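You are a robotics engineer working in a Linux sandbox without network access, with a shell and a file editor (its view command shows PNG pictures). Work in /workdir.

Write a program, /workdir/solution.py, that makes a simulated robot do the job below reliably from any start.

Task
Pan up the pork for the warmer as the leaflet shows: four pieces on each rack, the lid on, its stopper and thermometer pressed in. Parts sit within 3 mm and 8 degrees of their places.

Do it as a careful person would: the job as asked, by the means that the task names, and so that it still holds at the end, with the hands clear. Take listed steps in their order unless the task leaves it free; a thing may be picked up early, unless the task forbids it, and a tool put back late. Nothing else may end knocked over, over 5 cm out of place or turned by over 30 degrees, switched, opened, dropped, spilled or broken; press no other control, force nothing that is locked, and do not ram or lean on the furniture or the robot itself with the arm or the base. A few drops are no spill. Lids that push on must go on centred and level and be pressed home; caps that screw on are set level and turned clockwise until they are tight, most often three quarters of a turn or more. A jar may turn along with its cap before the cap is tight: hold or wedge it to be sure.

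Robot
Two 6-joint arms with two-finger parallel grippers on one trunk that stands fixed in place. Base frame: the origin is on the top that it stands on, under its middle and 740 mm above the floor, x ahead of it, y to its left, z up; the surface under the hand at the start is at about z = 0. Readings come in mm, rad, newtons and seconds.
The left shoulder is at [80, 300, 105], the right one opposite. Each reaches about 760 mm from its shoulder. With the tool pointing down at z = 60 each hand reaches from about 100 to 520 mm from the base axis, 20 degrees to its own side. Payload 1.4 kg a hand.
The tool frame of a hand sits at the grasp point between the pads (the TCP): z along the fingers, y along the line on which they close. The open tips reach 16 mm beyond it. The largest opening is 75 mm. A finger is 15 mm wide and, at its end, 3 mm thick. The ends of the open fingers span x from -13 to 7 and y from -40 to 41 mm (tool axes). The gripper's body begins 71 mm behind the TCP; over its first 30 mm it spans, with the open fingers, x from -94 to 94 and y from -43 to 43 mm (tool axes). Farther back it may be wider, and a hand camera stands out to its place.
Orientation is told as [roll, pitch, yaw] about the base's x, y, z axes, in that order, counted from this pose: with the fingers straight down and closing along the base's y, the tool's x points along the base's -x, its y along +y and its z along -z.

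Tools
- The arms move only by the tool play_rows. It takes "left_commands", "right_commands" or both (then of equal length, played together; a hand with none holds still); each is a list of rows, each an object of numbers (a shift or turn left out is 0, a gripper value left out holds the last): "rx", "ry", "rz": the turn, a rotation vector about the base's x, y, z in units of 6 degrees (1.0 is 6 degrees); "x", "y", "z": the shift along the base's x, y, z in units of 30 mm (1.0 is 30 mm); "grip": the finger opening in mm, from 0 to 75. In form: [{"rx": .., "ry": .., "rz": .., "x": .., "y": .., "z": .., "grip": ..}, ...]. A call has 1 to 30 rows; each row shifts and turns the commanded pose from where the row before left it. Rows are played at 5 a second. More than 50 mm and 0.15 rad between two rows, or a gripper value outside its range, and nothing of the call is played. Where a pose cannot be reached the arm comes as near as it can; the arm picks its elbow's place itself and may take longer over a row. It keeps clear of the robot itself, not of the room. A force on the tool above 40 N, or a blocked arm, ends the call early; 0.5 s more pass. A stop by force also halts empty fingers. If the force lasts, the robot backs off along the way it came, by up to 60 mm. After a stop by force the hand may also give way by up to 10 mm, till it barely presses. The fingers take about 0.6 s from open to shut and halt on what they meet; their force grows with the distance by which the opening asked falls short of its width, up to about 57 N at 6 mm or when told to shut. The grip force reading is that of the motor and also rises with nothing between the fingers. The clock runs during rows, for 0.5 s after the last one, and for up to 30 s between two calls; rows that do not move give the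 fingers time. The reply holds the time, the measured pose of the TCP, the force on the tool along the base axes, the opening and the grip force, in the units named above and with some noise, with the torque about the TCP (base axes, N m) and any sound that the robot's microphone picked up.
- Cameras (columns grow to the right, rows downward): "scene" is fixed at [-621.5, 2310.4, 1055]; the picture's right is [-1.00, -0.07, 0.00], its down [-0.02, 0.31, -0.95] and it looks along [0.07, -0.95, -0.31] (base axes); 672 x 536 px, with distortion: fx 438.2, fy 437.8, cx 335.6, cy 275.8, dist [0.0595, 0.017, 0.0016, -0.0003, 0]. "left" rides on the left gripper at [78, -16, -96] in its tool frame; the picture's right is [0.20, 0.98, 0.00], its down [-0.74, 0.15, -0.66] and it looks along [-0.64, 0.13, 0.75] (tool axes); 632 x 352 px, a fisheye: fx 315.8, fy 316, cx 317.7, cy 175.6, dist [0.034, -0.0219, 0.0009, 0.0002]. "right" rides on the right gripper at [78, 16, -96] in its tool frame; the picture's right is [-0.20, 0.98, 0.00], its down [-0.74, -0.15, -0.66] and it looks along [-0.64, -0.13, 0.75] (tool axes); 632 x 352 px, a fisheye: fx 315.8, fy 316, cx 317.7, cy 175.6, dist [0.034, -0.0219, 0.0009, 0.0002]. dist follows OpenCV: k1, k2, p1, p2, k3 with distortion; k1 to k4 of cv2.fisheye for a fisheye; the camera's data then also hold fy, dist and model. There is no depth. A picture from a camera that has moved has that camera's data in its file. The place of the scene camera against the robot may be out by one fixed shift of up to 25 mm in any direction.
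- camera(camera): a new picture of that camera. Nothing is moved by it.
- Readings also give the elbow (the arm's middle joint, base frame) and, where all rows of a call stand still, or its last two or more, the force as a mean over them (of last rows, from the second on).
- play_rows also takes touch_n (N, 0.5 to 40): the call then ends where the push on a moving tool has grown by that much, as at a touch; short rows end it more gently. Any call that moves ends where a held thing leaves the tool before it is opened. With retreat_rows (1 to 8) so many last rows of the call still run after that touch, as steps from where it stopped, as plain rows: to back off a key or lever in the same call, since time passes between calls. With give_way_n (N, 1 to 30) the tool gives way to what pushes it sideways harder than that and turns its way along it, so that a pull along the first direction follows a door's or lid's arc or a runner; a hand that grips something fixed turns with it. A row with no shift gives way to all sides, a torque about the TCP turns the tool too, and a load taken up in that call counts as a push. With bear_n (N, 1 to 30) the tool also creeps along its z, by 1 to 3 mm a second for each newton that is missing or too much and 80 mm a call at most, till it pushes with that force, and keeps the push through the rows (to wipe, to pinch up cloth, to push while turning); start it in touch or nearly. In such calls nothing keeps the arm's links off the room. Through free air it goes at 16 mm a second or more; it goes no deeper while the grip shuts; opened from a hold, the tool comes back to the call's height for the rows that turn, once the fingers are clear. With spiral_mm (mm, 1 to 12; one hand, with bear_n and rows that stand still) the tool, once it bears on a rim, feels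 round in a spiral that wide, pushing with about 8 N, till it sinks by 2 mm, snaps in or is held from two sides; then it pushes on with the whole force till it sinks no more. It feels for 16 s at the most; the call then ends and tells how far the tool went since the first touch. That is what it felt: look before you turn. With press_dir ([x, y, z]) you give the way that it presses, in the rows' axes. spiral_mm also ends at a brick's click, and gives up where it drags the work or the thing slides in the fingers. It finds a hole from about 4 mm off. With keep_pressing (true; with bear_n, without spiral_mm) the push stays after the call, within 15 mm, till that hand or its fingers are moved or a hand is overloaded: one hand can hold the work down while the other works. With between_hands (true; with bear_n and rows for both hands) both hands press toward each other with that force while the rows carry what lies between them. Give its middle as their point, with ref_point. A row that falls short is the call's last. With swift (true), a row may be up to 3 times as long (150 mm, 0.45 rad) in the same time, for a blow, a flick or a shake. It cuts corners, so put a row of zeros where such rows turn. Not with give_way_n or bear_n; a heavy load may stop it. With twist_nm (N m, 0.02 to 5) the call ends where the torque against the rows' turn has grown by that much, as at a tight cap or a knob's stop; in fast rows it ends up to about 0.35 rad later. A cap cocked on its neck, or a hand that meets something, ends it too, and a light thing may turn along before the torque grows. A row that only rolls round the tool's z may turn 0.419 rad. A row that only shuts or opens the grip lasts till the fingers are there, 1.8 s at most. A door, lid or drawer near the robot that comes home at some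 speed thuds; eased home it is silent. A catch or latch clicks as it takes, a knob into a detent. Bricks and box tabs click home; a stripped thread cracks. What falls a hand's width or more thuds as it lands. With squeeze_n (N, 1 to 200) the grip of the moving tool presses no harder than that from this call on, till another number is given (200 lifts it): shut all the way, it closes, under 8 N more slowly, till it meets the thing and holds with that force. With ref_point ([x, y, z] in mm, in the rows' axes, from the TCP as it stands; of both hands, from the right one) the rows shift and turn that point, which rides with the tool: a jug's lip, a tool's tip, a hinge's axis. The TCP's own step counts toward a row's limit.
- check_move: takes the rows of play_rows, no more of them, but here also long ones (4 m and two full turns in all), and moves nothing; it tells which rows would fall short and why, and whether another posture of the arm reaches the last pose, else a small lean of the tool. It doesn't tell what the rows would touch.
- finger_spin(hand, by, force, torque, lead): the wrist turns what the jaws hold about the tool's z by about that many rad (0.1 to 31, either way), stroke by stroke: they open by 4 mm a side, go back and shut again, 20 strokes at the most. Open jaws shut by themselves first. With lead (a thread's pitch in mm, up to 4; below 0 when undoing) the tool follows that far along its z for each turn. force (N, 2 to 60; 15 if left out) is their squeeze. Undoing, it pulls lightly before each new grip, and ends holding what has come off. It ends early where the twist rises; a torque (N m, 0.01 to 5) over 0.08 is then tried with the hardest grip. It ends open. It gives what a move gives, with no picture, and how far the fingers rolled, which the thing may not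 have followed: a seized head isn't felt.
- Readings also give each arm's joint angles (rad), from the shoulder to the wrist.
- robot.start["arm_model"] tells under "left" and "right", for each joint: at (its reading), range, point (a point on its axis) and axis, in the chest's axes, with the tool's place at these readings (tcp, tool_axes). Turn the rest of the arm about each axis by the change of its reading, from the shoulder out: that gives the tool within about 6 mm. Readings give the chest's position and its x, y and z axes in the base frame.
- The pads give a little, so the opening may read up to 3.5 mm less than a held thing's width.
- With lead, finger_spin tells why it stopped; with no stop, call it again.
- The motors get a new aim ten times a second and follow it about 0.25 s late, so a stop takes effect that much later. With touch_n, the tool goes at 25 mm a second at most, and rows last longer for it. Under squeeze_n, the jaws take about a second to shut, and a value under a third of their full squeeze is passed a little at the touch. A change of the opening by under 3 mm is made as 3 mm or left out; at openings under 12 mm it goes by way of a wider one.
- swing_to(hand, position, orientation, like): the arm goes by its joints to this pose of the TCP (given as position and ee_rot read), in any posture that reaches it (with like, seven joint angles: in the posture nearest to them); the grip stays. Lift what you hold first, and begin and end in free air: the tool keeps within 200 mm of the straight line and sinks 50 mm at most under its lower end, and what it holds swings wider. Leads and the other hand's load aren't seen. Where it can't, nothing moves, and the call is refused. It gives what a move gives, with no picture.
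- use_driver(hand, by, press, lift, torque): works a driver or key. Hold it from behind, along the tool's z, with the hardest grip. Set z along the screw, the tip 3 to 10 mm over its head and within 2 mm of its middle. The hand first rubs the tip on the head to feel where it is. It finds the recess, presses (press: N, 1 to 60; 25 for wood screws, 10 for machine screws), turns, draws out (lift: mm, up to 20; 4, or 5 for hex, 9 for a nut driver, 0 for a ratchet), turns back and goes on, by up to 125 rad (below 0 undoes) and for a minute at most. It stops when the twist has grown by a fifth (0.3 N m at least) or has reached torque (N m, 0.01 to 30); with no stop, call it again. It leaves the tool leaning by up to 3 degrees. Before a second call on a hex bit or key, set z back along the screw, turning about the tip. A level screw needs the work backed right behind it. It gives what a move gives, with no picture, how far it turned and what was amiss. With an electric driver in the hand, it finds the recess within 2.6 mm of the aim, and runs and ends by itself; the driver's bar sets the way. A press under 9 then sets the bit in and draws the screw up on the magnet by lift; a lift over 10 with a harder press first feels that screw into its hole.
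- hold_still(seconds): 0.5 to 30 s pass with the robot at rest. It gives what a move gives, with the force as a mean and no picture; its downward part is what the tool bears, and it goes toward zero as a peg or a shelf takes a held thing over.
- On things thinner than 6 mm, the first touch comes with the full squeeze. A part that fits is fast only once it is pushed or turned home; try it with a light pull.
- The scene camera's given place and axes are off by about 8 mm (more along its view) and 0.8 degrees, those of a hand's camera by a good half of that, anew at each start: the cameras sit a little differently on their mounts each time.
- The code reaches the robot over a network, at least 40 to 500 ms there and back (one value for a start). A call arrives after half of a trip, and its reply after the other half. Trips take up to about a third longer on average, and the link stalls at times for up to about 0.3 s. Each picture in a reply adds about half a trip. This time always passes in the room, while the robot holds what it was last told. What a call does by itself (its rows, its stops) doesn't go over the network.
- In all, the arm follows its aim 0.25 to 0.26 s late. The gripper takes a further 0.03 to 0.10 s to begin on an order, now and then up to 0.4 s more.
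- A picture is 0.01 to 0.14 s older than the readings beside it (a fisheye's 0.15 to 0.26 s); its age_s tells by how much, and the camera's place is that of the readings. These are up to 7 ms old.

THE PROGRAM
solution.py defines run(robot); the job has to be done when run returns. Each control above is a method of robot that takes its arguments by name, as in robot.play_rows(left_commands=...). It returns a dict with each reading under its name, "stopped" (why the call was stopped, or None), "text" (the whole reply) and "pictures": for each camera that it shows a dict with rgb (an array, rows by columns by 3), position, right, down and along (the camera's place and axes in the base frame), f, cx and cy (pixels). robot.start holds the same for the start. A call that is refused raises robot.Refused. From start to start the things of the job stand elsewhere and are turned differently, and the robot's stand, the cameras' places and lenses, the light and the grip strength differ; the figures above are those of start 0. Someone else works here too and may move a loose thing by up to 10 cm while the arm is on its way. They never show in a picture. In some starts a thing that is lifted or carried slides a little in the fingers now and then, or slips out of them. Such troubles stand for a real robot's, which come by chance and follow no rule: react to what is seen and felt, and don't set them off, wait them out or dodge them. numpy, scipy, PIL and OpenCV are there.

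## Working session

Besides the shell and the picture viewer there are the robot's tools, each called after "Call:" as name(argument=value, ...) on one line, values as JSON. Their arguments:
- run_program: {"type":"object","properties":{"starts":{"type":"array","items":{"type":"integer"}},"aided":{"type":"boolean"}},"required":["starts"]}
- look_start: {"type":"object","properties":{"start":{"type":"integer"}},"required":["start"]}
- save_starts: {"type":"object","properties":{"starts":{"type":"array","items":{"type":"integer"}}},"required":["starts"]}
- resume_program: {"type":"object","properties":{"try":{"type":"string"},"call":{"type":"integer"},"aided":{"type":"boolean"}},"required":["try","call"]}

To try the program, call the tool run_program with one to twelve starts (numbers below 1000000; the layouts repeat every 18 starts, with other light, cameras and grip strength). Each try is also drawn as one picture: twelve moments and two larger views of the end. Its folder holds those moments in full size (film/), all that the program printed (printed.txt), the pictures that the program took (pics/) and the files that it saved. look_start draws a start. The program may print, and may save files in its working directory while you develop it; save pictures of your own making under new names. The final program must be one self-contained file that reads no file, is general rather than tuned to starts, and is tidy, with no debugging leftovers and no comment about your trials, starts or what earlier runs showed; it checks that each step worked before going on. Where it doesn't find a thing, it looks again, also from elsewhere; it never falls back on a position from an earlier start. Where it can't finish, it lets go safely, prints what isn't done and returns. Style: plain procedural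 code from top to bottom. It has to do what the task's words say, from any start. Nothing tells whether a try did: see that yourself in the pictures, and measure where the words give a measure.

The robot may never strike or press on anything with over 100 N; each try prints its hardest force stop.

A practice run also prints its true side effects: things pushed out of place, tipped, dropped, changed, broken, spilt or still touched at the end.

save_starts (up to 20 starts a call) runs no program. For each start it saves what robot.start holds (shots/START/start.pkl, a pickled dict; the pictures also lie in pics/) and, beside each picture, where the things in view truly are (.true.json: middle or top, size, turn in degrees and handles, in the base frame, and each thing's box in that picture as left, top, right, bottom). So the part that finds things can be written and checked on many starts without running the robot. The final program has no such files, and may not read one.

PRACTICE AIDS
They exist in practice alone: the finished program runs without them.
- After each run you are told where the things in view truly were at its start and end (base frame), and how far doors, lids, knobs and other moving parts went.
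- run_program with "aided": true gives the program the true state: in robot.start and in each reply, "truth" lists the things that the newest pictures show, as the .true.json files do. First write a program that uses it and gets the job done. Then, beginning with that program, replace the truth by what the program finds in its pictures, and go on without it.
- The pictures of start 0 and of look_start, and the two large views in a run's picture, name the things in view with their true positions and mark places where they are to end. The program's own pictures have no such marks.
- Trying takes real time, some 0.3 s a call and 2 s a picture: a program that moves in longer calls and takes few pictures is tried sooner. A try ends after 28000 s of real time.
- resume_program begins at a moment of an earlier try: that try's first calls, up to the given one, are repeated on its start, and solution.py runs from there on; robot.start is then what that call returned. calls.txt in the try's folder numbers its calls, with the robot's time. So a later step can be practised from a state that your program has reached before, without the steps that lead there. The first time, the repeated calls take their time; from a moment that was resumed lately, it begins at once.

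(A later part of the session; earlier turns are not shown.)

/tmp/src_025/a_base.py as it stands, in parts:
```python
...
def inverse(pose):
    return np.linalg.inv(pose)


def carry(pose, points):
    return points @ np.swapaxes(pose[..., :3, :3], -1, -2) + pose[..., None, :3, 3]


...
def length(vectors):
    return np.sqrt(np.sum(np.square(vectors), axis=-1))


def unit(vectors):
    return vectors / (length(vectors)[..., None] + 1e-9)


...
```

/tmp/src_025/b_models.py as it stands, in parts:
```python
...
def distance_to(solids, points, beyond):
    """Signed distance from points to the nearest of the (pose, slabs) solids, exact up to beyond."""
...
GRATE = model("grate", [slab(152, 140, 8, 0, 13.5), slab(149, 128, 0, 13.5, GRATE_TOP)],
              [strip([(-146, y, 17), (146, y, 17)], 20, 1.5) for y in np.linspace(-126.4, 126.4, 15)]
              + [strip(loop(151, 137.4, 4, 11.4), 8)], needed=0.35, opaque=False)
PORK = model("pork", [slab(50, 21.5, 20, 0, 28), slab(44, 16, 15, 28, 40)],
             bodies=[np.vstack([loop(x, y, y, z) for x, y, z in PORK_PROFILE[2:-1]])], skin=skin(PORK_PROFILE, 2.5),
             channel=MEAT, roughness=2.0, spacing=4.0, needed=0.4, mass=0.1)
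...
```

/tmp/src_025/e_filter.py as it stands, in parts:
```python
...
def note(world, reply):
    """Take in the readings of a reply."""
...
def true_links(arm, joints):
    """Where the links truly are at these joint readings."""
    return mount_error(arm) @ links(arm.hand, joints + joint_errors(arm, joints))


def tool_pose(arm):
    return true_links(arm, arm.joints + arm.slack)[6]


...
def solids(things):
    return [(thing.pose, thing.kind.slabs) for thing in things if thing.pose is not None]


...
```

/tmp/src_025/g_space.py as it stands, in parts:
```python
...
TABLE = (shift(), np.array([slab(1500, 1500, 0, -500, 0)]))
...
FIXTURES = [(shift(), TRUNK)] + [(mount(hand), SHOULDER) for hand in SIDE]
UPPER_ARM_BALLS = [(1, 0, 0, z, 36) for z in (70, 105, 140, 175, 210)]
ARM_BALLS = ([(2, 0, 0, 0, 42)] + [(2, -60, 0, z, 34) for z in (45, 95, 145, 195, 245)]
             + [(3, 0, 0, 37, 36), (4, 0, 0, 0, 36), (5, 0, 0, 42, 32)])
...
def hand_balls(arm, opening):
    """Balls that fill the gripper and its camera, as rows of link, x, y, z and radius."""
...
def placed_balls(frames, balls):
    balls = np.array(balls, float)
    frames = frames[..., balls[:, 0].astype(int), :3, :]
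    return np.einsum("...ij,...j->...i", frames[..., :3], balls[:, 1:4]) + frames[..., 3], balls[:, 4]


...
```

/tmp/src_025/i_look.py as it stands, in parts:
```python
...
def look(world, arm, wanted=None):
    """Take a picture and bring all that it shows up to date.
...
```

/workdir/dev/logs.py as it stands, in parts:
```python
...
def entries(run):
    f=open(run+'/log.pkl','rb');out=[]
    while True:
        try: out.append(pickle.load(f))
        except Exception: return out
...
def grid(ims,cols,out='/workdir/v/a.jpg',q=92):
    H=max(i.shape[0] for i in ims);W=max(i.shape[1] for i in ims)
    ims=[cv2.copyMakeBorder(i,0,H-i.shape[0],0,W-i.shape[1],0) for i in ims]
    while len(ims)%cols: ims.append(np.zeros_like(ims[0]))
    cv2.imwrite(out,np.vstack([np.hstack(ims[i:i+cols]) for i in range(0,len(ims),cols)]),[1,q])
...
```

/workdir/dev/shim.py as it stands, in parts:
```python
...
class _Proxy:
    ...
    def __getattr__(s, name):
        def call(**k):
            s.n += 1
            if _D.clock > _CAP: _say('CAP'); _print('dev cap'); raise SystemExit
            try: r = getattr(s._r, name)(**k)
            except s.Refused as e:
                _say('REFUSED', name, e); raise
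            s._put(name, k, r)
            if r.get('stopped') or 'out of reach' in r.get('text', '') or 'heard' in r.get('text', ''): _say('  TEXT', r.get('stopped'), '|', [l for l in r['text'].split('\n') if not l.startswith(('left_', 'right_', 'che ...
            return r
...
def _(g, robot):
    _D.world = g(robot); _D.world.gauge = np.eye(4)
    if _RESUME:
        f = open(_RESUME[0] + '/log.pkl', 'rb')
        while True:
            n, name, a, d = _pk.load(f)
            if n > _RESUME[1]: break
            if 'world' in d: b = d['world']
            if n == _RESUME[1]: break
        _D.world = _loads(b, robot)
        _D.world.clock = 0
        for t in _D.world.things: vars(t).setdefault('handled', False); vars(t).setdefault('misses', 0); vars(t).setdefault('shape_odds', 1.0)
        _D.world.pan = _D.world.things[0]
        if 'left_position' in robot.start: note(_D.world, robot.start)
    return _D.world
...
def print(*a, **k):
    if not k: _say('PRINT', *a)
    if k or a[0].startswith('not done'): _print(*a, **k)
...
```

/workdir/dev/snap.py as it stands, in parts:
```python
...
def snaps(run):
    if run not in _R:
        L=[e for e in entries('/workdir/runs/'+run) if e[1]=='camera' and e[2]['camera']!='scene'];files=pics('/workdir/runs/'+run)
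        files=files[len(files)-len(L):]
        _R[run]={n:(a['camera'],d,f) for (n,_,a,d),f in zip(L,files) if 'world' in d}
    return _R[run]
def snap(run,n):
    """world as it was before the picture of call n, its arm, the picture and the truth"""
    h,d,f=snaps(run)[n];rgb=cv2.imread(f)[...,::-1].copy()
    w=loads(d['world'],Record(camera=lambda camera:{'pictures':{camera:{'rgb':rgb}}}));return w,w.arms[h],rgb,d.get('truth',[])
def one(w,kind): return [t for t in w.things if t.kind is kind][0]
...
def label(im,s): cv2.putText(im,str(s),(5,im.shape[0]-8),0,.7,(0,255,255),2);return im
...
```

```bash
cd /workdir; ls runs/025_start89/pics | sed -n 1,3p; ls runs/025_start89/pics | grep -E "^(46[0-9]|47[0-9]|48[0-9]|50[0-9]|51[0-9]).*png"; cat dev/mont.py; cat dev/snap.py
```

```text
000_left.json
000_left.png
000_right.json
461_right.png
464_right.png
473_right.png
475_right.png
477_right.png
481_left.png
488_left.png
508_left.png
511_right.png
513_right.png
515_right.png
import cv2,numpy as np,json
ims=[]
for s in range(18):
    im=cv2.imread(f'shots/{s}/pics/000_scene.png')
    th=json.load(open(f'shots/{s}/pics/000_scene.true.json'))['things']
    b=np.array([t['box'] for t in th if 'box' in t])
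    x0,y0=b[:,:2].min(0)-15;x1,y1=b[:,2:].max(0)+15
    cx,cy=(x0+x1)/2,(y0+y1)/2;w=max(x1-x0,(y1-y0)*1.5)
    s_=600/w
    M=np.array([[s_,0,300-s_*cx],[0,s_,200-s_*cy]])
    o=cv2.warpAffine(im,M,(600,400),flags=cv2.INTER_CUBIC);cv2.putText(o,str(s),(10,30),0,1,(0,255,255),2)
    ims.append(o)
for k in range(2):
    cv2.imwrite(f'v/sc{k}.jpg',np.vstack([np.hstack(ims[9*k+3*r:9*k+3*r+3]) for r in range(3)]))
for c in('left','right'):
    ims=[cv2.imread(f'shots/{s}/pics/000_{c}.png') for s in range(12)]
    cv2.imwrite(f'v/{c}.jpg',np.vstack([np.hstack(ims[3*r:3*r+3]) for r in range(4)]))
from lib import *
import io
_KINDS={k.name:k for k in WANTED}
NAME={'pan':'small roaster pan','low rack':'low pan rack','tall rack':'tall pan rack','lid':'domed pan lid','grate':'cooling grate','pork':'pork piece','stopper':'vent stopper','thermometer':'pan thermometer','leaflet':'leaflet'}
def loads(b,robot=None):
    u=pickle.Unpickler(io.BytesIO(b));u.persistent_load=lambda k:Record if k=='Record' else robot if k=='robot' else _KINDS[k];return u.load()
_R={}
def snaps(run):
    if run not in _R:
        L=[e for e in entries('/workdir/runs/'+run) if e[1]=='camera' and e[2]['camera']!='scene'];files=pics('/workdir/runs/'+run)
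        files=files[len(files)-len(L):]
        _R[run]={n:(a['camera'],d,f) for (n,_,a,d),f in zip(L,files) if 'world' in d}
    return _R[run]
def snap(run,n):
    """world as it was before the picture of call n, its arm, the picture and the truth"""
    h,d,f=snaps(run)[n];rgb=cv2.imread(f)[...,::-1].copy()
    w=loads(d['world'],Record(camera=lambda camera:{'pictures':{camera:{'rgb':rgb}}}));return w,w.arms[h],rgb,d.get('truth',[])
def one(w,kind): return [t for t in w.things if t.kind is kind][0]
def true_of(w,t,T):
    us=[u for u in T if u['name']==NAME.get(t.kind.name)];c=middle(t.kind,w.gauge@t.pose)
    return min(us,key=lambda u:length(c-u['centre'])) if us else None
def label(im,s): cv2.putText(im,str(s),(5,im.shape[0]-8),0,.7,(0,255,255),2);return im
if __name__=='__main__':
    import sys
    kinds=[_KINDS[k.replace('_',' ')] for k in sys.argv[1].split(',')];ims=[]
    for a in sys.argv[2:]:
        if 'start' in a: run=a;continue
        w,arm,rgb,T=snap(run,int(a));v=look(w,arm);aim(w,v);sets=[]
        for t in w.things:
            if t.kind in kinds and t.pose is not None:
                f=fit(v,t.kind,t.pose,np.diag([.3,.3,.3,.002,.002,.002])**2,blinds(w,t))
                if hasattr(f,'edges'): sets.append((f.edges,f.found))
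        ims.append(label(show(rgb,sets,v.camera,1.5),a))
    grid(ims,2)
```

```bash
cd /workdir; sed -i 's/^    if __name__/if __name__/' dev/snap.py; cat > dev/pv.py <<'EOF'
# pv.py run calls... : raw pictures of these camera calls
from snap import *
import sys
ims=[]
for a in sys.argv[1:]:
    if 'start' in a: run=a;continue
    h,d,f=snaps(run)[int(a)]
    ims.append(label(cv2.resize(cv2.imread(f),None,fx=1.5,fy=1.5,interpolation=cv2.INTER_CUBIC),a))
grid(ims,2)
EOF
OMP_NUM_THREADS=1 python3 dev/pv.py 025_start89 466 468 470 485
```

```text
(no output)
```

View /workdir/v/a.jpg

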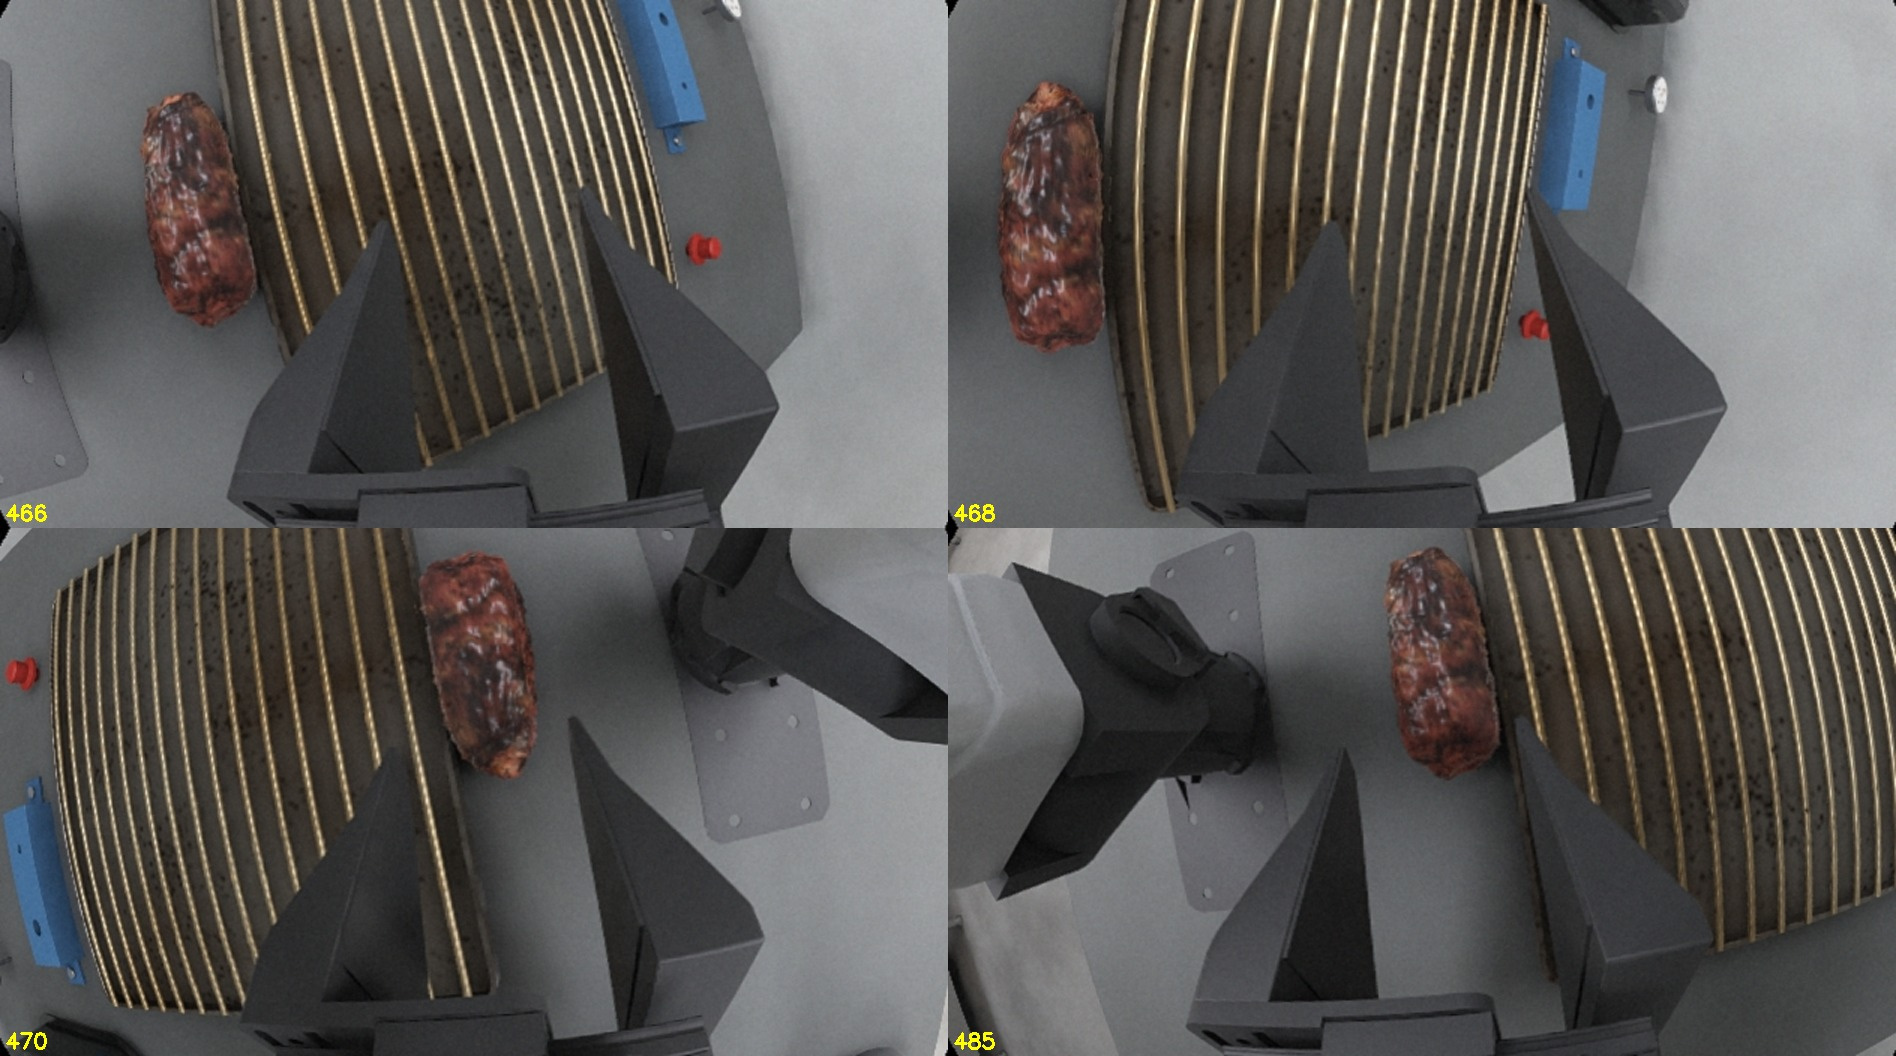

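```bash
cd /workdir; cat dev/lib.py; for s in runs/02[2345]_*; do grep -H -B1 "did not get round the pork" $s/dev.txt | grep BLOCKED | cut -c1-200; done
```

```text
import glob as _g
for _f in sorted(_g.glob('/workdir/src/[a-y]_*.py')): exec(compile(open(_f).read(),_f,'exec'))
from logs import *
def show(rgb,sets,camera,sc=2,gamma=.6):
    im=cv2.resize((255*(rgb[...,::-1]/255)**gamma).astype(np.uint8),None,fx=sc,fy=sc,interpolation=cv2.INTER_CUBIC)
    for P,good in sets:
        for u,g in zip(project(carry(inverse(camera),P[:,:3])),np.broadcast_to(good,len(P))):
            cv2.circle(im,tuple(np.round(((u+.5)*sc-.5)*8).astype(int).tolist()),8,(0,255,0) if g>.4 else (255,0,255),-1,cv2.LINE_AA,3)
    return im
def grey(rgb): return cv2.GaussianBlur(np.log(rgb.astype(np.float32).mean(2)+12),(0,0),.7)
def bundle(items,build,G,sig,iters=(2.,1.5,1.,.8,.7),prior=None,verbose=True):
    """items: records with view,pose,spread,key; refine shape parameters G with a free pose per item"""
    keys=[k for k in G if sig.get(k,sig.get('*'))];G=dict(G);G0=dict(G);S=np.array([sig.get(k,sig.get('*')) for k in keys])
    for it in items: it.pose0=it.pose.copy()
    for width in iters:
        H=np.diag(1/S**2.);g=-np.array([G[k]-G0[k] for k in keys])/S**2.;back=[];sc=[];cache={}
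        for it in items:
            if it.key not in cache:
                E0=build(G,it.key);D=[]
                for k in keys:
                    E=build({**G,k:G[k]+1e-3},it.key);D.append((E[:,:3]-E0[:,:3])/1e-3 if len(E)==len(E0) else E0[:,:3]*0)
                cache[it.key]=E0,np.array(D)
            E0,D=cache[it.key];E=edges_of(Record(edges=E0,bodies=[]),it.pose,it.view.camera);seen=in_sight(it.view,E,getattr(it,'screens',()))
            if seen.sum()<12: continue
            st,J=profiles(it.view,E[seen],it.pose[:3,3],np.ceil(3*width));off,wt=peaks(st)
            b=wt*np.exp(-.5*(off/width)**2);tot=b.sum(1);tr=tot/(tot+.15);y=(b*off).sum(1)/(tot+1e-9);it.edges=E[seen];it.found=b.max(1);it.seen=seen;sc.append(it.found.mean())
            K=np.einsum('kni,ni->nk',D[:,seen]@it.pose[:3,:3].T,J[:,:3]);F=np.linalg.inv(it.spread)
            A=np.linalg.inv(F+J.T@(J*tr[:,None]));B=J.T@(K*tr[:,None]);a=J.T@(tr*y)-F@difference(it.pose,it.pose0)
            H+=K.T@(K*tr[:,None])-B.T@A@B;g+=K.T@(tr*y)-B.T@A@a;back.append((it,A,B,a))
        d=np.linalg.solve(H,g)*1.3
        for k,v in zip(keys,d): G[k]+=v
        for it,A,B,a in back: it.pose=nudge(it.pose,A@(a*1.3-B@d))
        if verbose: print(width,np.mean(sc).round(3),end='; ')
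    print({k:round(float(G[k]),2) for k in G});return G
runs/024_start70/dev.txt-[392 694s]   settle 5 BLOCKED [ 1.2 -1.   3.6] [ 1.2 -0.2  3.7] 0.7 deg [-0.5, -1.7, 5.6]
runs/024_start73/dev.txt-[592 1089s]   settle 3 BLOCKED [-2.6  0.4  8.6] [-1.9  0.8  8.4] 0.4 deg [-4.2, -1.7, 15.7]
runs/024_start73/dev.txt-[606 1120s]   settle 2 BLOCKED [ 0.1  6.8 12.2] [1.4 9.8 7.6] 2.6 deg [-1.9, -2.2, 1.4]
runs/024_start73/dev.txt-[621 1151s]   settle 3 BLOCKED [-1.6  0.1  8.6] [-1.9 -0.   8.7] 0.7 deg [-0.4, -0.6, 5.1]
runs/024_start73/dev.txt-[635 1178s]   settle 3 BLOCKED [ 1.4 -1.3  8.5] [ 1.8 -0.7  9.1] 1.4 deg [0.9, -1.1, 5.0]
runs/024_start81/dev.txt-[810 1301s]   settle 2 BLOCKED [-6.5  4.6 14.7] [-6.3  5.3 13.8] 2.8 deg [-4.0, -2.8, 11.4]
runs/025_start76/dev.txt-[461 839s]   settle 4 BLOCKED [ 1.7 -1.8  4.4] [ 1.9 -2.3  3.4] 0.7 deg [-0.6, 2.5, 1.6]
runs/025_start83/dev.txt-[345 718s]   settle 5 BLOCKED [-1.7 -0.8  1.7] [3.1 1.3 3.2] 0.6 deg [1.6, -2.0, 2.1]
runs/025_start89/dev.txt-[476 757s]   settle 4 BLOCKED [1.  5.4 6.2] [2.  3.4 4.9] 0.8 deg [-3.3, 6.0, 12.2]
runs/025_start89/dev.txt-[491 784s]   settle 4 BLOCKED [ 1.5 -3.3  6.2] [ 1.7 -2.3  5.5] 0.9 deg [-2.9, -3.9, 11.9]
runs/025_start89/dev.txt-[519 834s]   settle 4 BLOCKED [1.5 7.9 5.4] [4.8 3.5 4.4] 1.7 deg [-3.5, 4.8, 14.5]
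runs/025_start89/dev.txt-[535 864s]   settle 4 BLOCKED [ 1.4 -5.1  7.3] [ 2.4 -2.1  3.1] 2.2 deg [-5.1, -5.0, 14.7]
```

```bash
cd /workdir; cat > dev/blk.py <<'EOF'
# blk.py run call(of blocked settle's easing) : finger corners in the frames of grate and nearest pork, for the calls before
from snap import *
import sys
np.set_printoptions(precision=1,suppress=True,linewidth=200)
for a in sys.argv[1:]:
    if 'start' in a: run=a;E={n:(name,k,d) for n,name,k,d in entries('/workdir/runs/'+run)};continue
    n=int(a);m=max(k for k in snaps(run) if k<n);w,arm,rgb,T=snap(run,m);look(w,arm)
    print(run,n,'cam',m)
    for k in range(m+1,n+1):
        d=E[k][2]
        if 'left_position' not in d: continue
        note(w,d);tool=tool_pose(arm);g=one(w,GRATE)
        pk=min([t for t in w.things if t.kind is PORK and t.pose is not None],key=lambda t:length(t.pose[:3,3]-tool[:3,3]))
        B=hand_balls(arm,arm.opening);c=carry(tool,B[:,1:4]);out=[]
        for t in w.things:
            if t.pose is None: continue
            gap=distance_to(solids([t]),c,30)-B[:,4];i=gap.argmin()
            if gap[i]<6: out.append(f"{t.kind.name}{w.things.index(t)} {gap[i]:.1f} ball{B[i,1:]} at {carry(inverse(t.pose),c[i][None])[0]}")
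        print('  ',k,np.array(d[arm.hand+'_wrist_force']),'tipz %.1f'%(c[:,2]-B[:,4]).min(),' | '.join(out))
EOF
OMP_NUM_THREADS=1 python3 dev/blk.py 025_start89 476 491 504 519 535 546 025_start76 461 025_start83 345 024_start70 392
```

```text
025_start89 476 cam 470
   471 [0. 0. 1.] tipz 40.6 
   472 [-3.4  4.8 10.5] tipz 21.7 pork12 2.4 ball[-0.  26.3 14.5  1.4] at [15.3 25.4 26.9]
   473 [-6.5  6.2 17.1] tipz 19.0 grate1 4.7 ball[ -8.5 -26.7  10.    1.9] at [ 22.9 133.7  21.4] | pork12 1.5 ball[ 5.3 26.3 14.5  1.4] at [ 9.2 24.4 27.1]
   474 [-7.7  6.6 22.3] tipz 18.6 grate1 4.5 ball[ -5.3 -26.1  14.5   1.4] at [ 16.3 134.8  19.4] | pork12 1.7 ball[ 5.3 26.1 14.5  1.4] at [ 8.1 24.6 27. ]
   475 [-8.9  8.3 24.6] tipz 18.7 grate1 4.6 ball[ -5.3 -26.1  14.5   1.4] at [ 15.6 135.7  19.5] | pork12 2.6 ball[ 5.3 26.1 14.5  1.4] at [ 7.9 25.5 27.4]
   476 [-3.3  6.  12.2] tipz 20.4 grate1 5.4 ball[ -8.5 -26.7  10.    1.9] at [ 23.  133.6  22.6] | pork12 1.5 ball[-0.  26.3 14.5  1.4] at [13.7 24.4 25.5]
025_start89 491 cam 485
   486 [0.2 0.2 0.3] tipz 39.0 
   487 [-3.2 -5.1  8.9] tipz 21.7 pork12 1.6 ball[ -0.  -26.3  14.5   1.4] at [-13.4  24.6  26.6]
   488 [-5.6 -5.5 17.2] tipz 21.2 pork12 2.0 ball[ -0.  -26.3  14.5   1.4] at [-12.7  25.   26. ]
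   489 [-6.7 -5.7 22.3] tipz 20.0 grate1 5.8 ball[-5.3 26.3 14.5  1.4] at [-16.8 136.7  20.8] | pork12 3.1 ball[  5.3 -26.3  14.5   1.4] at [-7.2 26.1 28.2]
   490 [-9.3 -6.4 25.6] tipz 18.7 grate1 4.4 ball[-5.3 26.1 14.5  1.4] at [-16.5 137.   19.4] | pork12 3.0 ball[  5.3 -26.1  14.5   1.4] at [-6.9 25.9 27.1]
   491 [-2.9 -3.9 11.9] tipz 20.9 pork12 1.5 ball[ -0.  -26.4  14.5   1.4] at [-12.4  24.5  25.7]
025_start89 504 cam 500
   501 [-0.2 -0.2 -0.7] tipz 40.4 
   502 [-3.8  4.3 11.6] tipz 21.8 pork12 2.7 ball[-0.  26.3 14.5  1.4] at [17.4 25.6 26.6]
   503 [-7.1  6.8 17.6] tipz 18.8 grate1 4.8 ball[ -5.3 -26.1  14.5   1.4] at [ 19.7 135.6  19.7] | pork12 2.1 ball[ 5.3 26.1 14.5  1.4] at [12.1 25.  26.8]
   504 [ 0.4  1.3 -0.6] tipz 20.2 pork12 2.6 ball[ 5.3 26.4 14.5  1.4] at [11.3 25.5 28.6]
025_start89 519 cam 513
   514 [-0.9 -0.7 -0.8] tipz 42.0 
   515 [-3.7  5.9 11.2] tipz 21.0 pork12 2.0 ball[-0.  26.3 14.5  1.4] at [18.3 25.  25.8]
   516 [-5.9  7.3 19.5] tipz 17.2 grate1 3.3 ball[ -5.3 -26.3  14.5   1.4] at [ 20.  135.1  18.2] | pork12 1.6 ball[ 5.3 26.3 14.5  1.4] at [11.8 24.5 25.1]
   517 [-7.8  8.  24.5] tipz 16.7 grate1 2.7 ball[ -5.3 -26.1  14.5   1.4] at [ 17.8 136.6  17.6] | pork12 2.5 ball[ 5.3 26.1 14.5  1.4] at [ 9.9 25.4 25.2]
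   518 [-7.7  8.5 24.1] tipz 18.1 grate1 4.6 ball[ -8.5 -26.5  10.    1.9] at [ 20.3 133.5  21.4] | pork12 0.0 ball[-5.3 26.1 14.5  1.4] at [15.4 22.9 19.6]
   519 [-3.5  4.8 14.5] tipz 19.4 grate1 3.7 ball[ -5.3 -26.4  14.5   1.4] at [ 17.5 131.7  21.7] | pork12 -1.6 ball[-5.3 26.4 14.5  1.4] at [17.9 21.3 20.8]
025_start89 535 cam 529
   530 [-0.1  0.   0. ] tipz 39.1 
   531 [-5.4 -4.9 10.7] tipz 22.6 pork12 1.7 ball[ -0.  -26.3  14.5   1.4] at [-15.   24.7  28.1]
   532 [-7.4 -6.7 16.1] tipz 19.8 grate1 5.7 ball[-5.3 26.1 14.5  1.4] at [-22.1 137.9  20.6] | pork12 2.1 ball[  5.3 -26.1  14.5   1.4] at [-10.   25.   27.9]
   533 [-7.4 -6.2 22.5] tipz 18.5 grate1 5.0 ball[-5.3 26.3 14.5  1.4] at [-18.5 136.8  20. ] | pork12 1.6 ball[ -5.3 -26.3  14.5   1.4] at [-15.2  24.6  20. ]
   534 [-7.2 -7.5 25.4] tipz 17.5 grate1 4.2 ball[-5.3 26.1 14.5  1.4] at [-17.6 137.5  19.2] | pork12 1.9 ball[-12.1 -27.    5.    2.3] at [-26.   25.7  21.8]
   535 [-5.1 -5.  14.7] tipz 17.9 grate1 5.5 ball[-5.3 26.3 14.5  1.4] at [-19.8 135.7  20.4] | pork12 0.4 ball[ -5.3 -26.3  14.5   1.4] at [-16.8  23.4  19.3]
025_start89 546 cam 544
   545 [-0.2 -0.1  0.3] tipz 26.1 pork12 5.6 ball[-5.3 26.4 14.5  1.4] at [-36.7 -21.3  41.8]
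   546 [-0.5 -0.6  0.6] tipz 22.8 pork12 3.2 ball[ -5.3 -26.4  14.5   1.4] at [-20.3  20.6  33.2]
025_start76 461 cam 455
   456 [0.1 0.8 0.1] tipz 38.7 
   457 [-0.9  1.6  3.3] tipz 14.0 grate1 1.3 ball[ 5.3 29.4 14.5  1.4] at [ 70.8 140.6  16.2] | pork13 4.7 ball[  5.3 -29.4  14.5   1.4] at [ 0.5 27.6 15.5]
   458 [0.5 1.2 4.8] tipz 13.3 grate1 0.8 ball[ 5.3 29.4 14.5  1.4] at [ 71.  140.9  15.5] | pork13 5.0 ball[  5.3 -29.4  14.5   1.4] at [ 0.5 28.  14.7]
   459 [0.6 0.8 5.4] tipz 13.2 grate1 0.9 ball[ 5.3 29.4 14.5  1.4] at [ 70.6 140.9  15.7] | pork13 5.0 ball[  5.3 -29.4  14.5   1.4] at [ 0.  27.9 14.7]
   460 [0.  1.2 7.9] tipz 13.2 grate1 1.0 ball[ 5.3 29.4 14.5  1.4] at [ 70.5 141.   15.7] | pork13 5.0 ball[  5.3 -29.4  14.5   1.4] at [ 0.  28.  14.7]
   461 [-0.6  2.5  1.6] tipz 12.8 grate1 0.4 ball[ 5.3 29.4 14.5  1.4] at [ 70.5 140.4  15.3] | pork13 4.4 ball[ -5.3 -29.4  14.5   1.4] at [-10.1  27.4  17.9]
025_start83 345 cam 338
   339 [-2.4  2.9  0.2] tipz 28.0 
   340 [-3.3  1.   0. ] tipz 6.5 pork10 4.7 ball[ 0.2 30.3  5.   2.3] at [ -2.9 -28.5  28.7]
   341 [-1.5  0.1  0.2] tipz 7.2 pork10 4.4 ball[ -5.3 -29.4  14.5   1.4] at [ 2.2 27.4  8.6]
   342 [ 0.7 -0.9  3. ] tipz 7.9 pork10 3.7 ball[ -5.3 -29.4  14.5   1.4] at [ 2.1 26.6  9.3]
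   343 [-1.3  0.2  2.7] tipz 6.7 pork10 3.8 ball[ -5.3 -29.4  14.5   1.4] at [ 2.1 26.8  8.2]
   344 [ 1.2 -0.7  3.8] tipz 7.0 pork10 3.9 ball[ -5.3 -29.4  14.5   1.4] at [ 1.8 26.9  8.4]
   345 [ 1.6 -2.   2.1] tipz 7.6 pork10 2.4 ball[ -5.3 -29.4  14.5   1.4] at [ 3.4 25.3  9.1]
024_start70 392 cam 385
   386 [ 0.7 -0.3  0.5] tipz 39.1 
   387 [ 0.6 -1.3  4.4] tipz 13.2 grate1 1.0 ball[  5.3 -29.4  14.5   1.4] at [ 51.6 141.6  15.4] | pork8 5.6 ball[ 5.3 29.4 14.5  1.4] at [-4.  28.6 14.6]
   388 [-1.  -3.3  7.9] tipz 13.0 grate1 0.9 ball[  5.3 -29.4  14.5   1.4] at [ 52.2 141.5  15.3] | pork8 5.3 ball[ 5.3 29.4 14.5  1.4] at [-3.1 28.3 14.3]
   389 [-0.8 -3.2 11.6] tipz 13.0 grate1 0.8 ball[  5.3 -29.4  14.5   1.4] at [ 52.1 141.4  15.3] | pork8 5.2 ball[-5.3 29.4 14.5  1.4] at [ 7.  28.2 18. ]
   390 [-1.7 -5.3 14.1] tipz 12.6 grate1 0.6 ball[  5.3 -29.4  14.5   1.4] at [ 51.9 141.5  14.8] | pork8 5.4 ball[-5.3 29.4 14.5  1.4] at [ 6.9 28.3 17.6]
   391 [-1.8 -5.8 17.7] tipz 12.6 grate1 0.7 ball[  5.3 -29.2  14.5   1.4] at [ 52.  141.9  14.6] | pork8 5.3 ball[-5.3 29.2 14.5  1.4] at [ 6.9 28.3 17.5]
   392 [-0.5 -1.7  5.6] tipz 13.3 grate1 1.0 ball[  5.3 -29.4  14.5   1.4] at [ 52.1 141.4  15.5] | pork8 5.2 ball[-5.3 29.4 14.5  1.4] at [ 7.1 28.2 18.3]
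```

```bash
cd /workdir; cat > dev/blk2.py <<'EOF'
from snap import *
import sys
np.set_printoptions(precision=2,suppress=True,linewidth=220)
for a in sys.argv[1:]:
    if 'start' in a: run=a;E={n:(name,k,d) for n,name,k,d in entries('/workdir/runs/'+run)};continue
    n=int(a);m=max(k for k in snaps(run) if k<n);w,arm,rgb,T=snap(run,m);look(w,arm)
    print(run,n,'cam',m)
    for k in range(m+1,n+1):
        d=E[k][2]
        if 'left_position' not in d: continue
        note(w,d);fr=true_links(arm,arm.joints);B=np.vstack([ARM_BALLS,hand_balls(arm,arm.opening)]);c,r=placed_balls(fr,B)
        out=[]
        for nm,s in [('table',[TABLE]),('fix',FIXTURES)]+[(t.kind.name,solids([t])) for t in w.things if t.pose is not None]:
            gap=distance_to(s,c,70)-r;gap[B[:,3]>-25*(B[:,0]==6)+1e3*(B[:,0]<6)]=99;i=gap.argmin()
            if gap[i]<15: out.append(f'{nm} {gap[i]:.0f} {B[i]}')
        own,orad=placed_balls(fr,UPPER_ARM_BALLS);g=(length(c[len(ARM_BALLS):,None]-own)-orad).min(-1)-r[len(ARM_BALLS):]
        print('  ',k,np.array(d[arm.hand+'_wrist_force']),np.array(d[arm.hand+'_ft_torque']),arm.joints,'own %.0f'%g.min(),' | '.join(out))
EOF
OMP_NUM_THREADS=1 python3 dev/blk2.py 025_start89 476 491 504 546 025_start83 345
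```

```text
025_start89 476 cam 470
   471 [0. 0. 1.] [-0.01  0.02  0.  ] [ 1.    0.13  2.31  1.3   1.93 -0.48] own 24 fix 12 [  6.    -1.17  32.87 -30.     7.87]
   472 [-3.4  4.8 10.5] [ 1.27 -0.3   0.57] [ 0.95  0.14  2.4   1.2   1.96 -0.53] own 27 fix 7 [  6.    -5.52  37.07 -51.    12.22] | grate 11 [  6.   -36.04 -32.72 -30.     7.87]
   473 [-6.5  6.2 17.1] [ 2.   -0.51  0.82] [ 0.94  0.12  2.41  1.17  1.96 -0.54] own 27 fix 6 [  6.    -5.52  37.07 -51.    12.22] | grate 9 [  6.   -36.04 -32.72 -30.     7.87]
   474 [-7.7  6.6 22.3] [ 2.47 -0.51  1.02] [ 0.93  0.13  2.41  1.17  1.96 -0.54] own 28 fix 6 [  6.    -5.52  36.87 -51.    12.22] | grate 9 [  6.   -36.04 -32.52 -30.     7.87]
   475 [-8.9  8.3 24.6] [ 2.82 -0.65  1.24] [ 0.94  0.14  2.41  1.18  1.96 -0.53] own 26 fix 6 [  6.    -5.52  36.87 -51.    12.22] | grate 8 [  6.   -36.04 -32.52 -30.     7.87]
   476 [-3.3  6.  12.2] [ 1.43 -0.35  0.5 ] [ 0.93  0.13  2.4   1.19  1.96 -0.54] own 28 fix 7 [  6.    -5.52  37.07 -51.    12.22] | grate 10 [  6.   -36.04 -32.72 -30.     7.87]
025_start89 491 cam 485
   486 [0.2 0.2 0.3] [-0.02  0.04  0.03] [-1.01  0.12  2.34  1.28  1.23  0.45] own 56 fix 9 [  6.    -1.17 -32.87 -30.     7.87]
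   487 [-3.2 -5.1  8.9] [-0.95 -0.23 -0.51] [-0.96  0.11  2.43  1.18  1.19  0.5 ] own 52 fix 2 [  6.    -5.52 -37.07 -51.    12.22] | grate 11 [  6.   -36.04  32.72 -30.     7.87]
   488 [-5.6 -5.5 17.2] [-1.95 -0.47 -0.74] [-0.96  0.11  2.44  1.18  1.19  0.5 ] own 52 fix 2 [  6.    -5.52 -37.07 -51.    12.22] | grate 11 [  6.   -36.04  32.72 -30.     7.87]
   489 [-6.7 -5.7 22.3] [-2.47 -0.62 -0.9 ] [-0.96  0.11  2.44  1.17  1.19  0.5 ] own 50 fix -0 [  6.    -5.52 -37.07 -51.    12.22] | grate 10 [  6.   -36.04  32.72 -30.     7.87]
   490 [-9.3 -6.4 25.6] [-2.83 -0.76 -1.17] [-0.95  0.12  2.44  1.16  1.19  0.5 ] own 51 fix 1 [  6.    -5.52 -36.87 -51.    12.22] | grate 8 [  6.   -36.04  32.52 -30.     7.87]
   491 [-2.9 -3.9 11.9] [-1.39 -0.37 -0.45] [-0.96  0.1   2.44  1.17  1.19  0.5 ] own 52 fix 1 [  6.    -5.52 -37.22 -51.    12.22] | grate 11 [  6.   -36.04  32.87 -30.     7.87]
025_start89 504 cam 500
   501 [-0.2 -0.2 -0.7] [ 0.    0.01 -0.04] [ 0.98  0.13  2.32  1.3   1.94 -0.49] own 25 fix 12 [  6.    -1.17  32.87 -30.     7.87]
   502 [-3.8  4.3 11.6] [ 1.33 -0.33  0.51] [ 0.95  0.14  2.4   1.2   1.96 -0.52] own 26 fix 8 [  6.    -5.52  37.07 -51.    12.22] | grate 12 [  6.   -36.04 -32.72 -30.     7.87]
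   503 [-7.1  6.8 17.6] [ 2.12 -0.52  1.01] [ 0.94  0.12  2.41  1.18  1.95 -0.54] own 27 fix 7 [  6.    -5.52  36.87 -51.    12.22] | grate 10 [  6.   -36.04 -32.52 -30.     7.87]
   504 [ 0.4  1.3 -0.6] [ 0.01  0.   -0.03] [ 0.94  0.11  2.41  1.18  1.95 -0.55] own 28 fix 6 [  6.    -5.52  37.22 -51.    12.22] | grate 11 [  6.   -36.04 -32.87 -30.     7.87]
025_start89 546 cam 544
   545 [-0.2 -0.1  0.3] [ 0.03  0.02 -0.03] [-1.12  0.29  2.32  1.3   1.13  0.18] own 27 fix 11 [  6.    -3.24 -34.94 -40.     9.94]
   546 [-0.5 -0.6  0.6] [ 0.04 -0.01  0.  ] [-1.08  0.27  2.38  1.26  1.05  0.21] own 32 fix 7 [  6.    -5.52 -37.22 -51.    12.22]
025_start83 345 cam 338
   339 [-2.4  2.9  0.2] [-0.01  0.03  0.02] [-0.58  1.07  0.79  1.12  0.9   1.63] own 266 
   340 [-3.3  1.   0. ] [-0.04  0.06 -0.04] [-0.53  1.1   0.81  1.04  0.9   1.68] own 274 table 13 [  6.   -36.04 -35.87 -30.     7.87] | pork 9 [  6.   -12.79  35.87 -30.     7.87]
   341 [-1.5  0.1  0.2] [-0.08  0.03 -0.01] [-0.53  1.11  0.78  1.05  0.91  1.68] own 274 table 13 [  6.   -36.04 -35.87 -30.     7.87] | pork 10 [  6.   -24.41 -35.87 -30.     7.87]
   342 [ 0.7 -0.9  3. ] [-0.24  0.36  0.03] [-0.53  1.09  0.82  1.02  0.91  1.69] own 277 table 14 [  6.   -36.04 -35.87 -30.     7.87] | pork 9 [  6.   -24.41 -35.87 -30.     7.87]
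   343 [-1.3  0.2  2.7] [-0.15  0.18 -0.03] [-0.53  1.11  0.8   1.04  0.91  1.69] own 276 table 13 [  6.   -36.04 -35.87 -30.     7.87] | pork 9 [  6.   -24.41 -35.87 -30.     7.87]
   344 [ 1.2 -0.7  3.8] [-0.24  0.38  0.04] [-0.53  1.1   0.81  1.03  0.91  1.69] own 276 table 13 [  6.   -36.04 -35.87 -30.     7.87] | pork 9 [  6.   -24.41 -35.87 -30.     7.87]
   345 [ 1.6 -2.   2.1] [-0.16  0.26  0.  ] [-0.52  1.11  0.8   1.03  0.91  1.69] own 276 table 14 [  6.   -36.04 -35.87 -30.     7.87] | pork 8 [  6.   -24.41 -35.87 -30.     7.87]
```

```bash
cd /workdir; cat > dev/blk3.py <<'EOF'
from snap import *
import sys
np.set_printoptions(precision=1,suppress=True,linewidth=220)
for a in sys.argv[1:]:
    if 'start' in a: run=a;E={n:(name,k,d) for n,name,k,d in entries('/workdir/runs/'+run)};continue
    n=int(a);m=max(k for k in snaps(run) if k<n);w,arm,rgb,T=snap(run,m);look(w,arm)
    print(run,n,'cam',m)
    for k in range(m+1,n+1):
        d=E[k][2]
        if 'left_position' not in d: continue
        note(w,d);tool=tool_pose(arm);F=np.array(d[arm.hand+'_wrist_force']);t=np.array(d[arm.hand+'_ft_torque'])*1000
        if length(F)<8: continue
        r=np.cross(F,t)/(F@F);g=one(w,GRATE)
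        P=tool[:3,3]+r+unit(F)*((18-tool[2,3]-r[2])/unit(F)[2])
        edge=carry(tool,np.array([(-94,y,-71) for y in(-43,0,43)]))
        print('  ',k,F,'contact at z18 in tool',carry(inverse(tool),P[None])[0],'in grate',carry(inverse(g.pose),P[None])[0],'edge z',edge[:,2],'grate y',carry(inverse(g.pose),edge)[:,1])
EOF
OMP_NUM_THREADS=1 python3 dev/blk3.py 025_start89 476 491 504 519 535 024_start73 592 621
```

```text
025_start89 476 cam 470
   472 [-3.4  4.8 10.5] contact at z18 in tool [-99.  -34.4 -57.6] in grate [137.8 126.3  17.8] edge z [31.4 31.7 32. ] grate y [117.5 160.5 203.5]
   473 [-6.5  6.2 17.1] contact at z18 in tool [-95.6 -32.4 -55.3] in grate [131.6 126.9  17.7] edge z [31.2 31.2 31.2] grate y [116.3 159.3 202.3]
   474 [-7.7  6.6 22.3] contact at z18 in tool [-93.  -27.  -54.5] in grate [127.9 132.7  17.7] edge z [30.1 30.3 30.4] grate y [116.5 159.5 202.5]
   475 [-8.9  8.3 24.6] contact at z18 in tool [-94.7 -29.8 -57.8] in grate [130.5 129.8  17.7] edge z [28.4 28.8 29.2] grate y [116.4 159.4 202.4]
   476 [-3.3  6.  12.2] contact at z18 in tool [-94.9 -29.6 -54.3] in grate [130.5 129.   17.7] edge z [31.4 31.7 31.9] grate y [115.5 158.5 201.5]
025_start89 491 cam 485
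   487 [-3.2 -5.1  8.9] contact at z18 in tool [-85.7  38.4 -45.5] in grate [-119.6  126.8   17. ] edge z [32.1 32.2 32.3] grate y [209.1 166.2 123.2]
   488 [-5.6 -5.5 17.2] contact at z18 in tool [-93.   37.3 -52.6] in grate [-129.   128.9   16.9] edge z [31.5 31.5 31.5] grate y [209.7 166.7 123.8]
   489 [-6.7 -5.7 22.3] contact at z18 in tool [-92.   37.6 -53.1] in grate [-127.1  129.7   16.9] edge z [30.4 30.4 30.5] grate y [210.7 167.8 124.8]
   490 [-9.3 -6.4 25.6] contact at z18 in tool [-90.5  39.7 -54.5] in grate [-126.5  127.5   17. ] edge z [28.6 28.5 28.3] grate y [210.7 167.7 124.7]
   491 [-2.9 -3.9 11.9] contact at z18 in tool [-96.1  40.1 -54.5] in grate [-132.5  125.7   16.9] edge z [31.4 31.7 32. ] grate y [209.2 166.2 123.2]
025_start89 504 cam 500
   502 [-3.8  4.3 11.6] contact at z18 in tool [-94.7 -32.1 -53.1] in grate [133.  128.8  17.9] edge z [32.2 32.2 32.1] grate y [117.8 160.8 203.8]
   503 [-7.1  6.8 17.6] contact at z18 in tool [-99.6 -33.4 -57.6] in grate [138.3 126.6  17.9] edge z [32.  32.1 32.1] grate y [116.9 159.9 202.9]
025_start89 519 cam 513
   515 [-3.7  5.9 11.2] contact at z18 in tool [-91.9 -30.3 -51.3] in grate [130.3 129.2  17.8] edge z [31.8 31.9 32. ] grate y [116.3 159.3 202.3]
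   516 [-5.9  7.3 19.5] contact at z18 in tool [-94.5 -33.  -54.4] in grate [132.7 127.   17.8] edge z [31.4 31.3 31.2] grate y [117. 160. 203.]
   517 [-7.8  8.  24.5] contact at z18 in tool [-92.7 -31.  -56.1] in grate [130.  129.8  17.8] edge z [28.7 29.  29.4] grate y [117.6 160.6 203.6]
   518 [-7.7  8.5 24.1] contact at z18 in tool [-94.9 -30.7 -58.3] in grate [130.2 127.1  17.8] edge z [28.6 27.7 26.9] grate y [114.8 157.8 200.8]
   519 [-3.5  4.8 14.5] contact at z18 in tool [-88.9 -26.7 -49.1] in grate [122.5 129.6  17.7] edge z [32.1 30.9 29.8] grate y [113.4 156.3 199.3]
025_start89 535 cam 529
   531 [-5.4 -4.9 10.7] contact at z18 in tool [-97.1  50.4 -55.2] in grate [-139.3  118.6   17.1] edge z [33.3 32.8 32.2] grate y [212.2 169.2 126.3]
   532 [-7.4 -6.7 16.1] contact at z18 in tool [-93.2  46.1 -52.7] in grate [-133.4  122.8   17.1] edge z [31.7 31.7 31.7] grate y [212.4 169.4 126.4]
   533 [-7.4 -6.2 22.5] contact at z18 in tool [-91.   41.9 -53. ] in grate [-128.   124.5   17.1] edge z [29.  29.5 30. ] grate y [210. 167. 124.]
   534 [-7.2 -7.5 25.4] contact at z18 in tool [-89.3  40.  -53. ] in grate [-125.7  126.2   17.1] edge z [27.4 28.1 28.8] grate y [209.7 166.8 123.8]
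   535 [-5.1 -5.  14.7] contact at z18 in tool [-91.4  39.3 -50.7] in grate [-128.   125.2   17.1] edge z [29.4 30.8 32.2] grate y [208.3 165.4 122.4]
024_start73 592 cam 587
   589 [-3.3  1.1  9.3] contact at z18 in tool [ 5.6  1.  16.3] in grate [245.6  31.   19.1] edge z [134.2 134.1 134. ] grate y [-33.3 -32.5 -31.7]
   590 [-5.3  3.2 19.4] contact at z18 in tool [ 6.2 -4.2 15.3] in grate [240.5  31.5  19.1] edge z [133.4 133.3 133.2] grate y [-33.7 -32.9 -32.2]
   591 [-5.4  0.5 17.8] contact at z18 in tool [ 3.3 17.1 16.1] in grate [261.7  28.4  19.1] edge z [133.3 133.2 133.1] grate y [-34.  -33.2 -32.4]
   592 [-4.2 -1.7 15.7] contact at z18 in tool [11.6 38.7 13.7] in grate [283.6  37.5  19.2] edge z [134.1 133.9 133.7] grate y [-34.  -33.1 -32.3]
024_start73 621 cam 616
   618 [-0.8 -0.8 11.7] contact at z18 in tool [16.2 33.  14.5] in grate [281.3  42.1  19.3] edge z [120.8 121.  121.2] grate y [-53.6 -52.5 -51.3]
   619 [-1.5 -1.2 15.6] contact at z18 in tool [10.3 31.1 15. ] in grate [279.8  36.   19.3] edge z [120.5 120.5 120.4] grate y [-53.7 -52.7 -51.7]
   620 [-1.7 -0.9 15.6] contact at z18 in tool [-0.6 25.5 16.1] in grate [274.   24.9  19.3] edge z [120.2 120.  119.9] grate y [-53.4 -52.5 -51.5]
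```

```bash
cd /workdir; ls runs/025_start89/film; python3 -c "
import cv2;print(cv2.imread('runs/025_start89/film.png').shape)
import glob
for f in sorted(glob.glob('runs/025_start89/film/*'))[:20]: print(f,cv2.imread(f).shape if f.endswith(('png','jpg')) else '')"
```

```text
00_0s.png
01_44s.png
02_113s.png
03_166s.png
04_232s.png
05_325s.png
06_402s.png
07_553s.png
08_765s.png
09_949s.png
10_1115s.png
11_1305s.png
(1000, 1280, 3)
runs/025_start89/film/00_0s.png (400, 640, 3)
runs/025_start89/film/01_44s.png (400, 640, 3)
runs/025_start89/film/02_113s.png (400, 640, 3)
runs/025_start89/film/03_166s.png (400, 640, 3)
runs/025_start89/film/04_232s.png (400, 640, 3)
runs/025_start89/film/05_325s.png (400, 640, 3)
runs/025_start89/film/06_402s.png (400, 640, 3)
runs/025_start89/film/07_553s.png (400, 640, 3)
runs/025_start89/film/08_765s.png (400, 640, 3)
runs/025_start89/film/09_949s.png (400, 640, 3)
runs/025_start89/film/10_1115s.png (400, 640, 3)
runs/025_start89/film/11_1305s.png (400, 640, 3)
```

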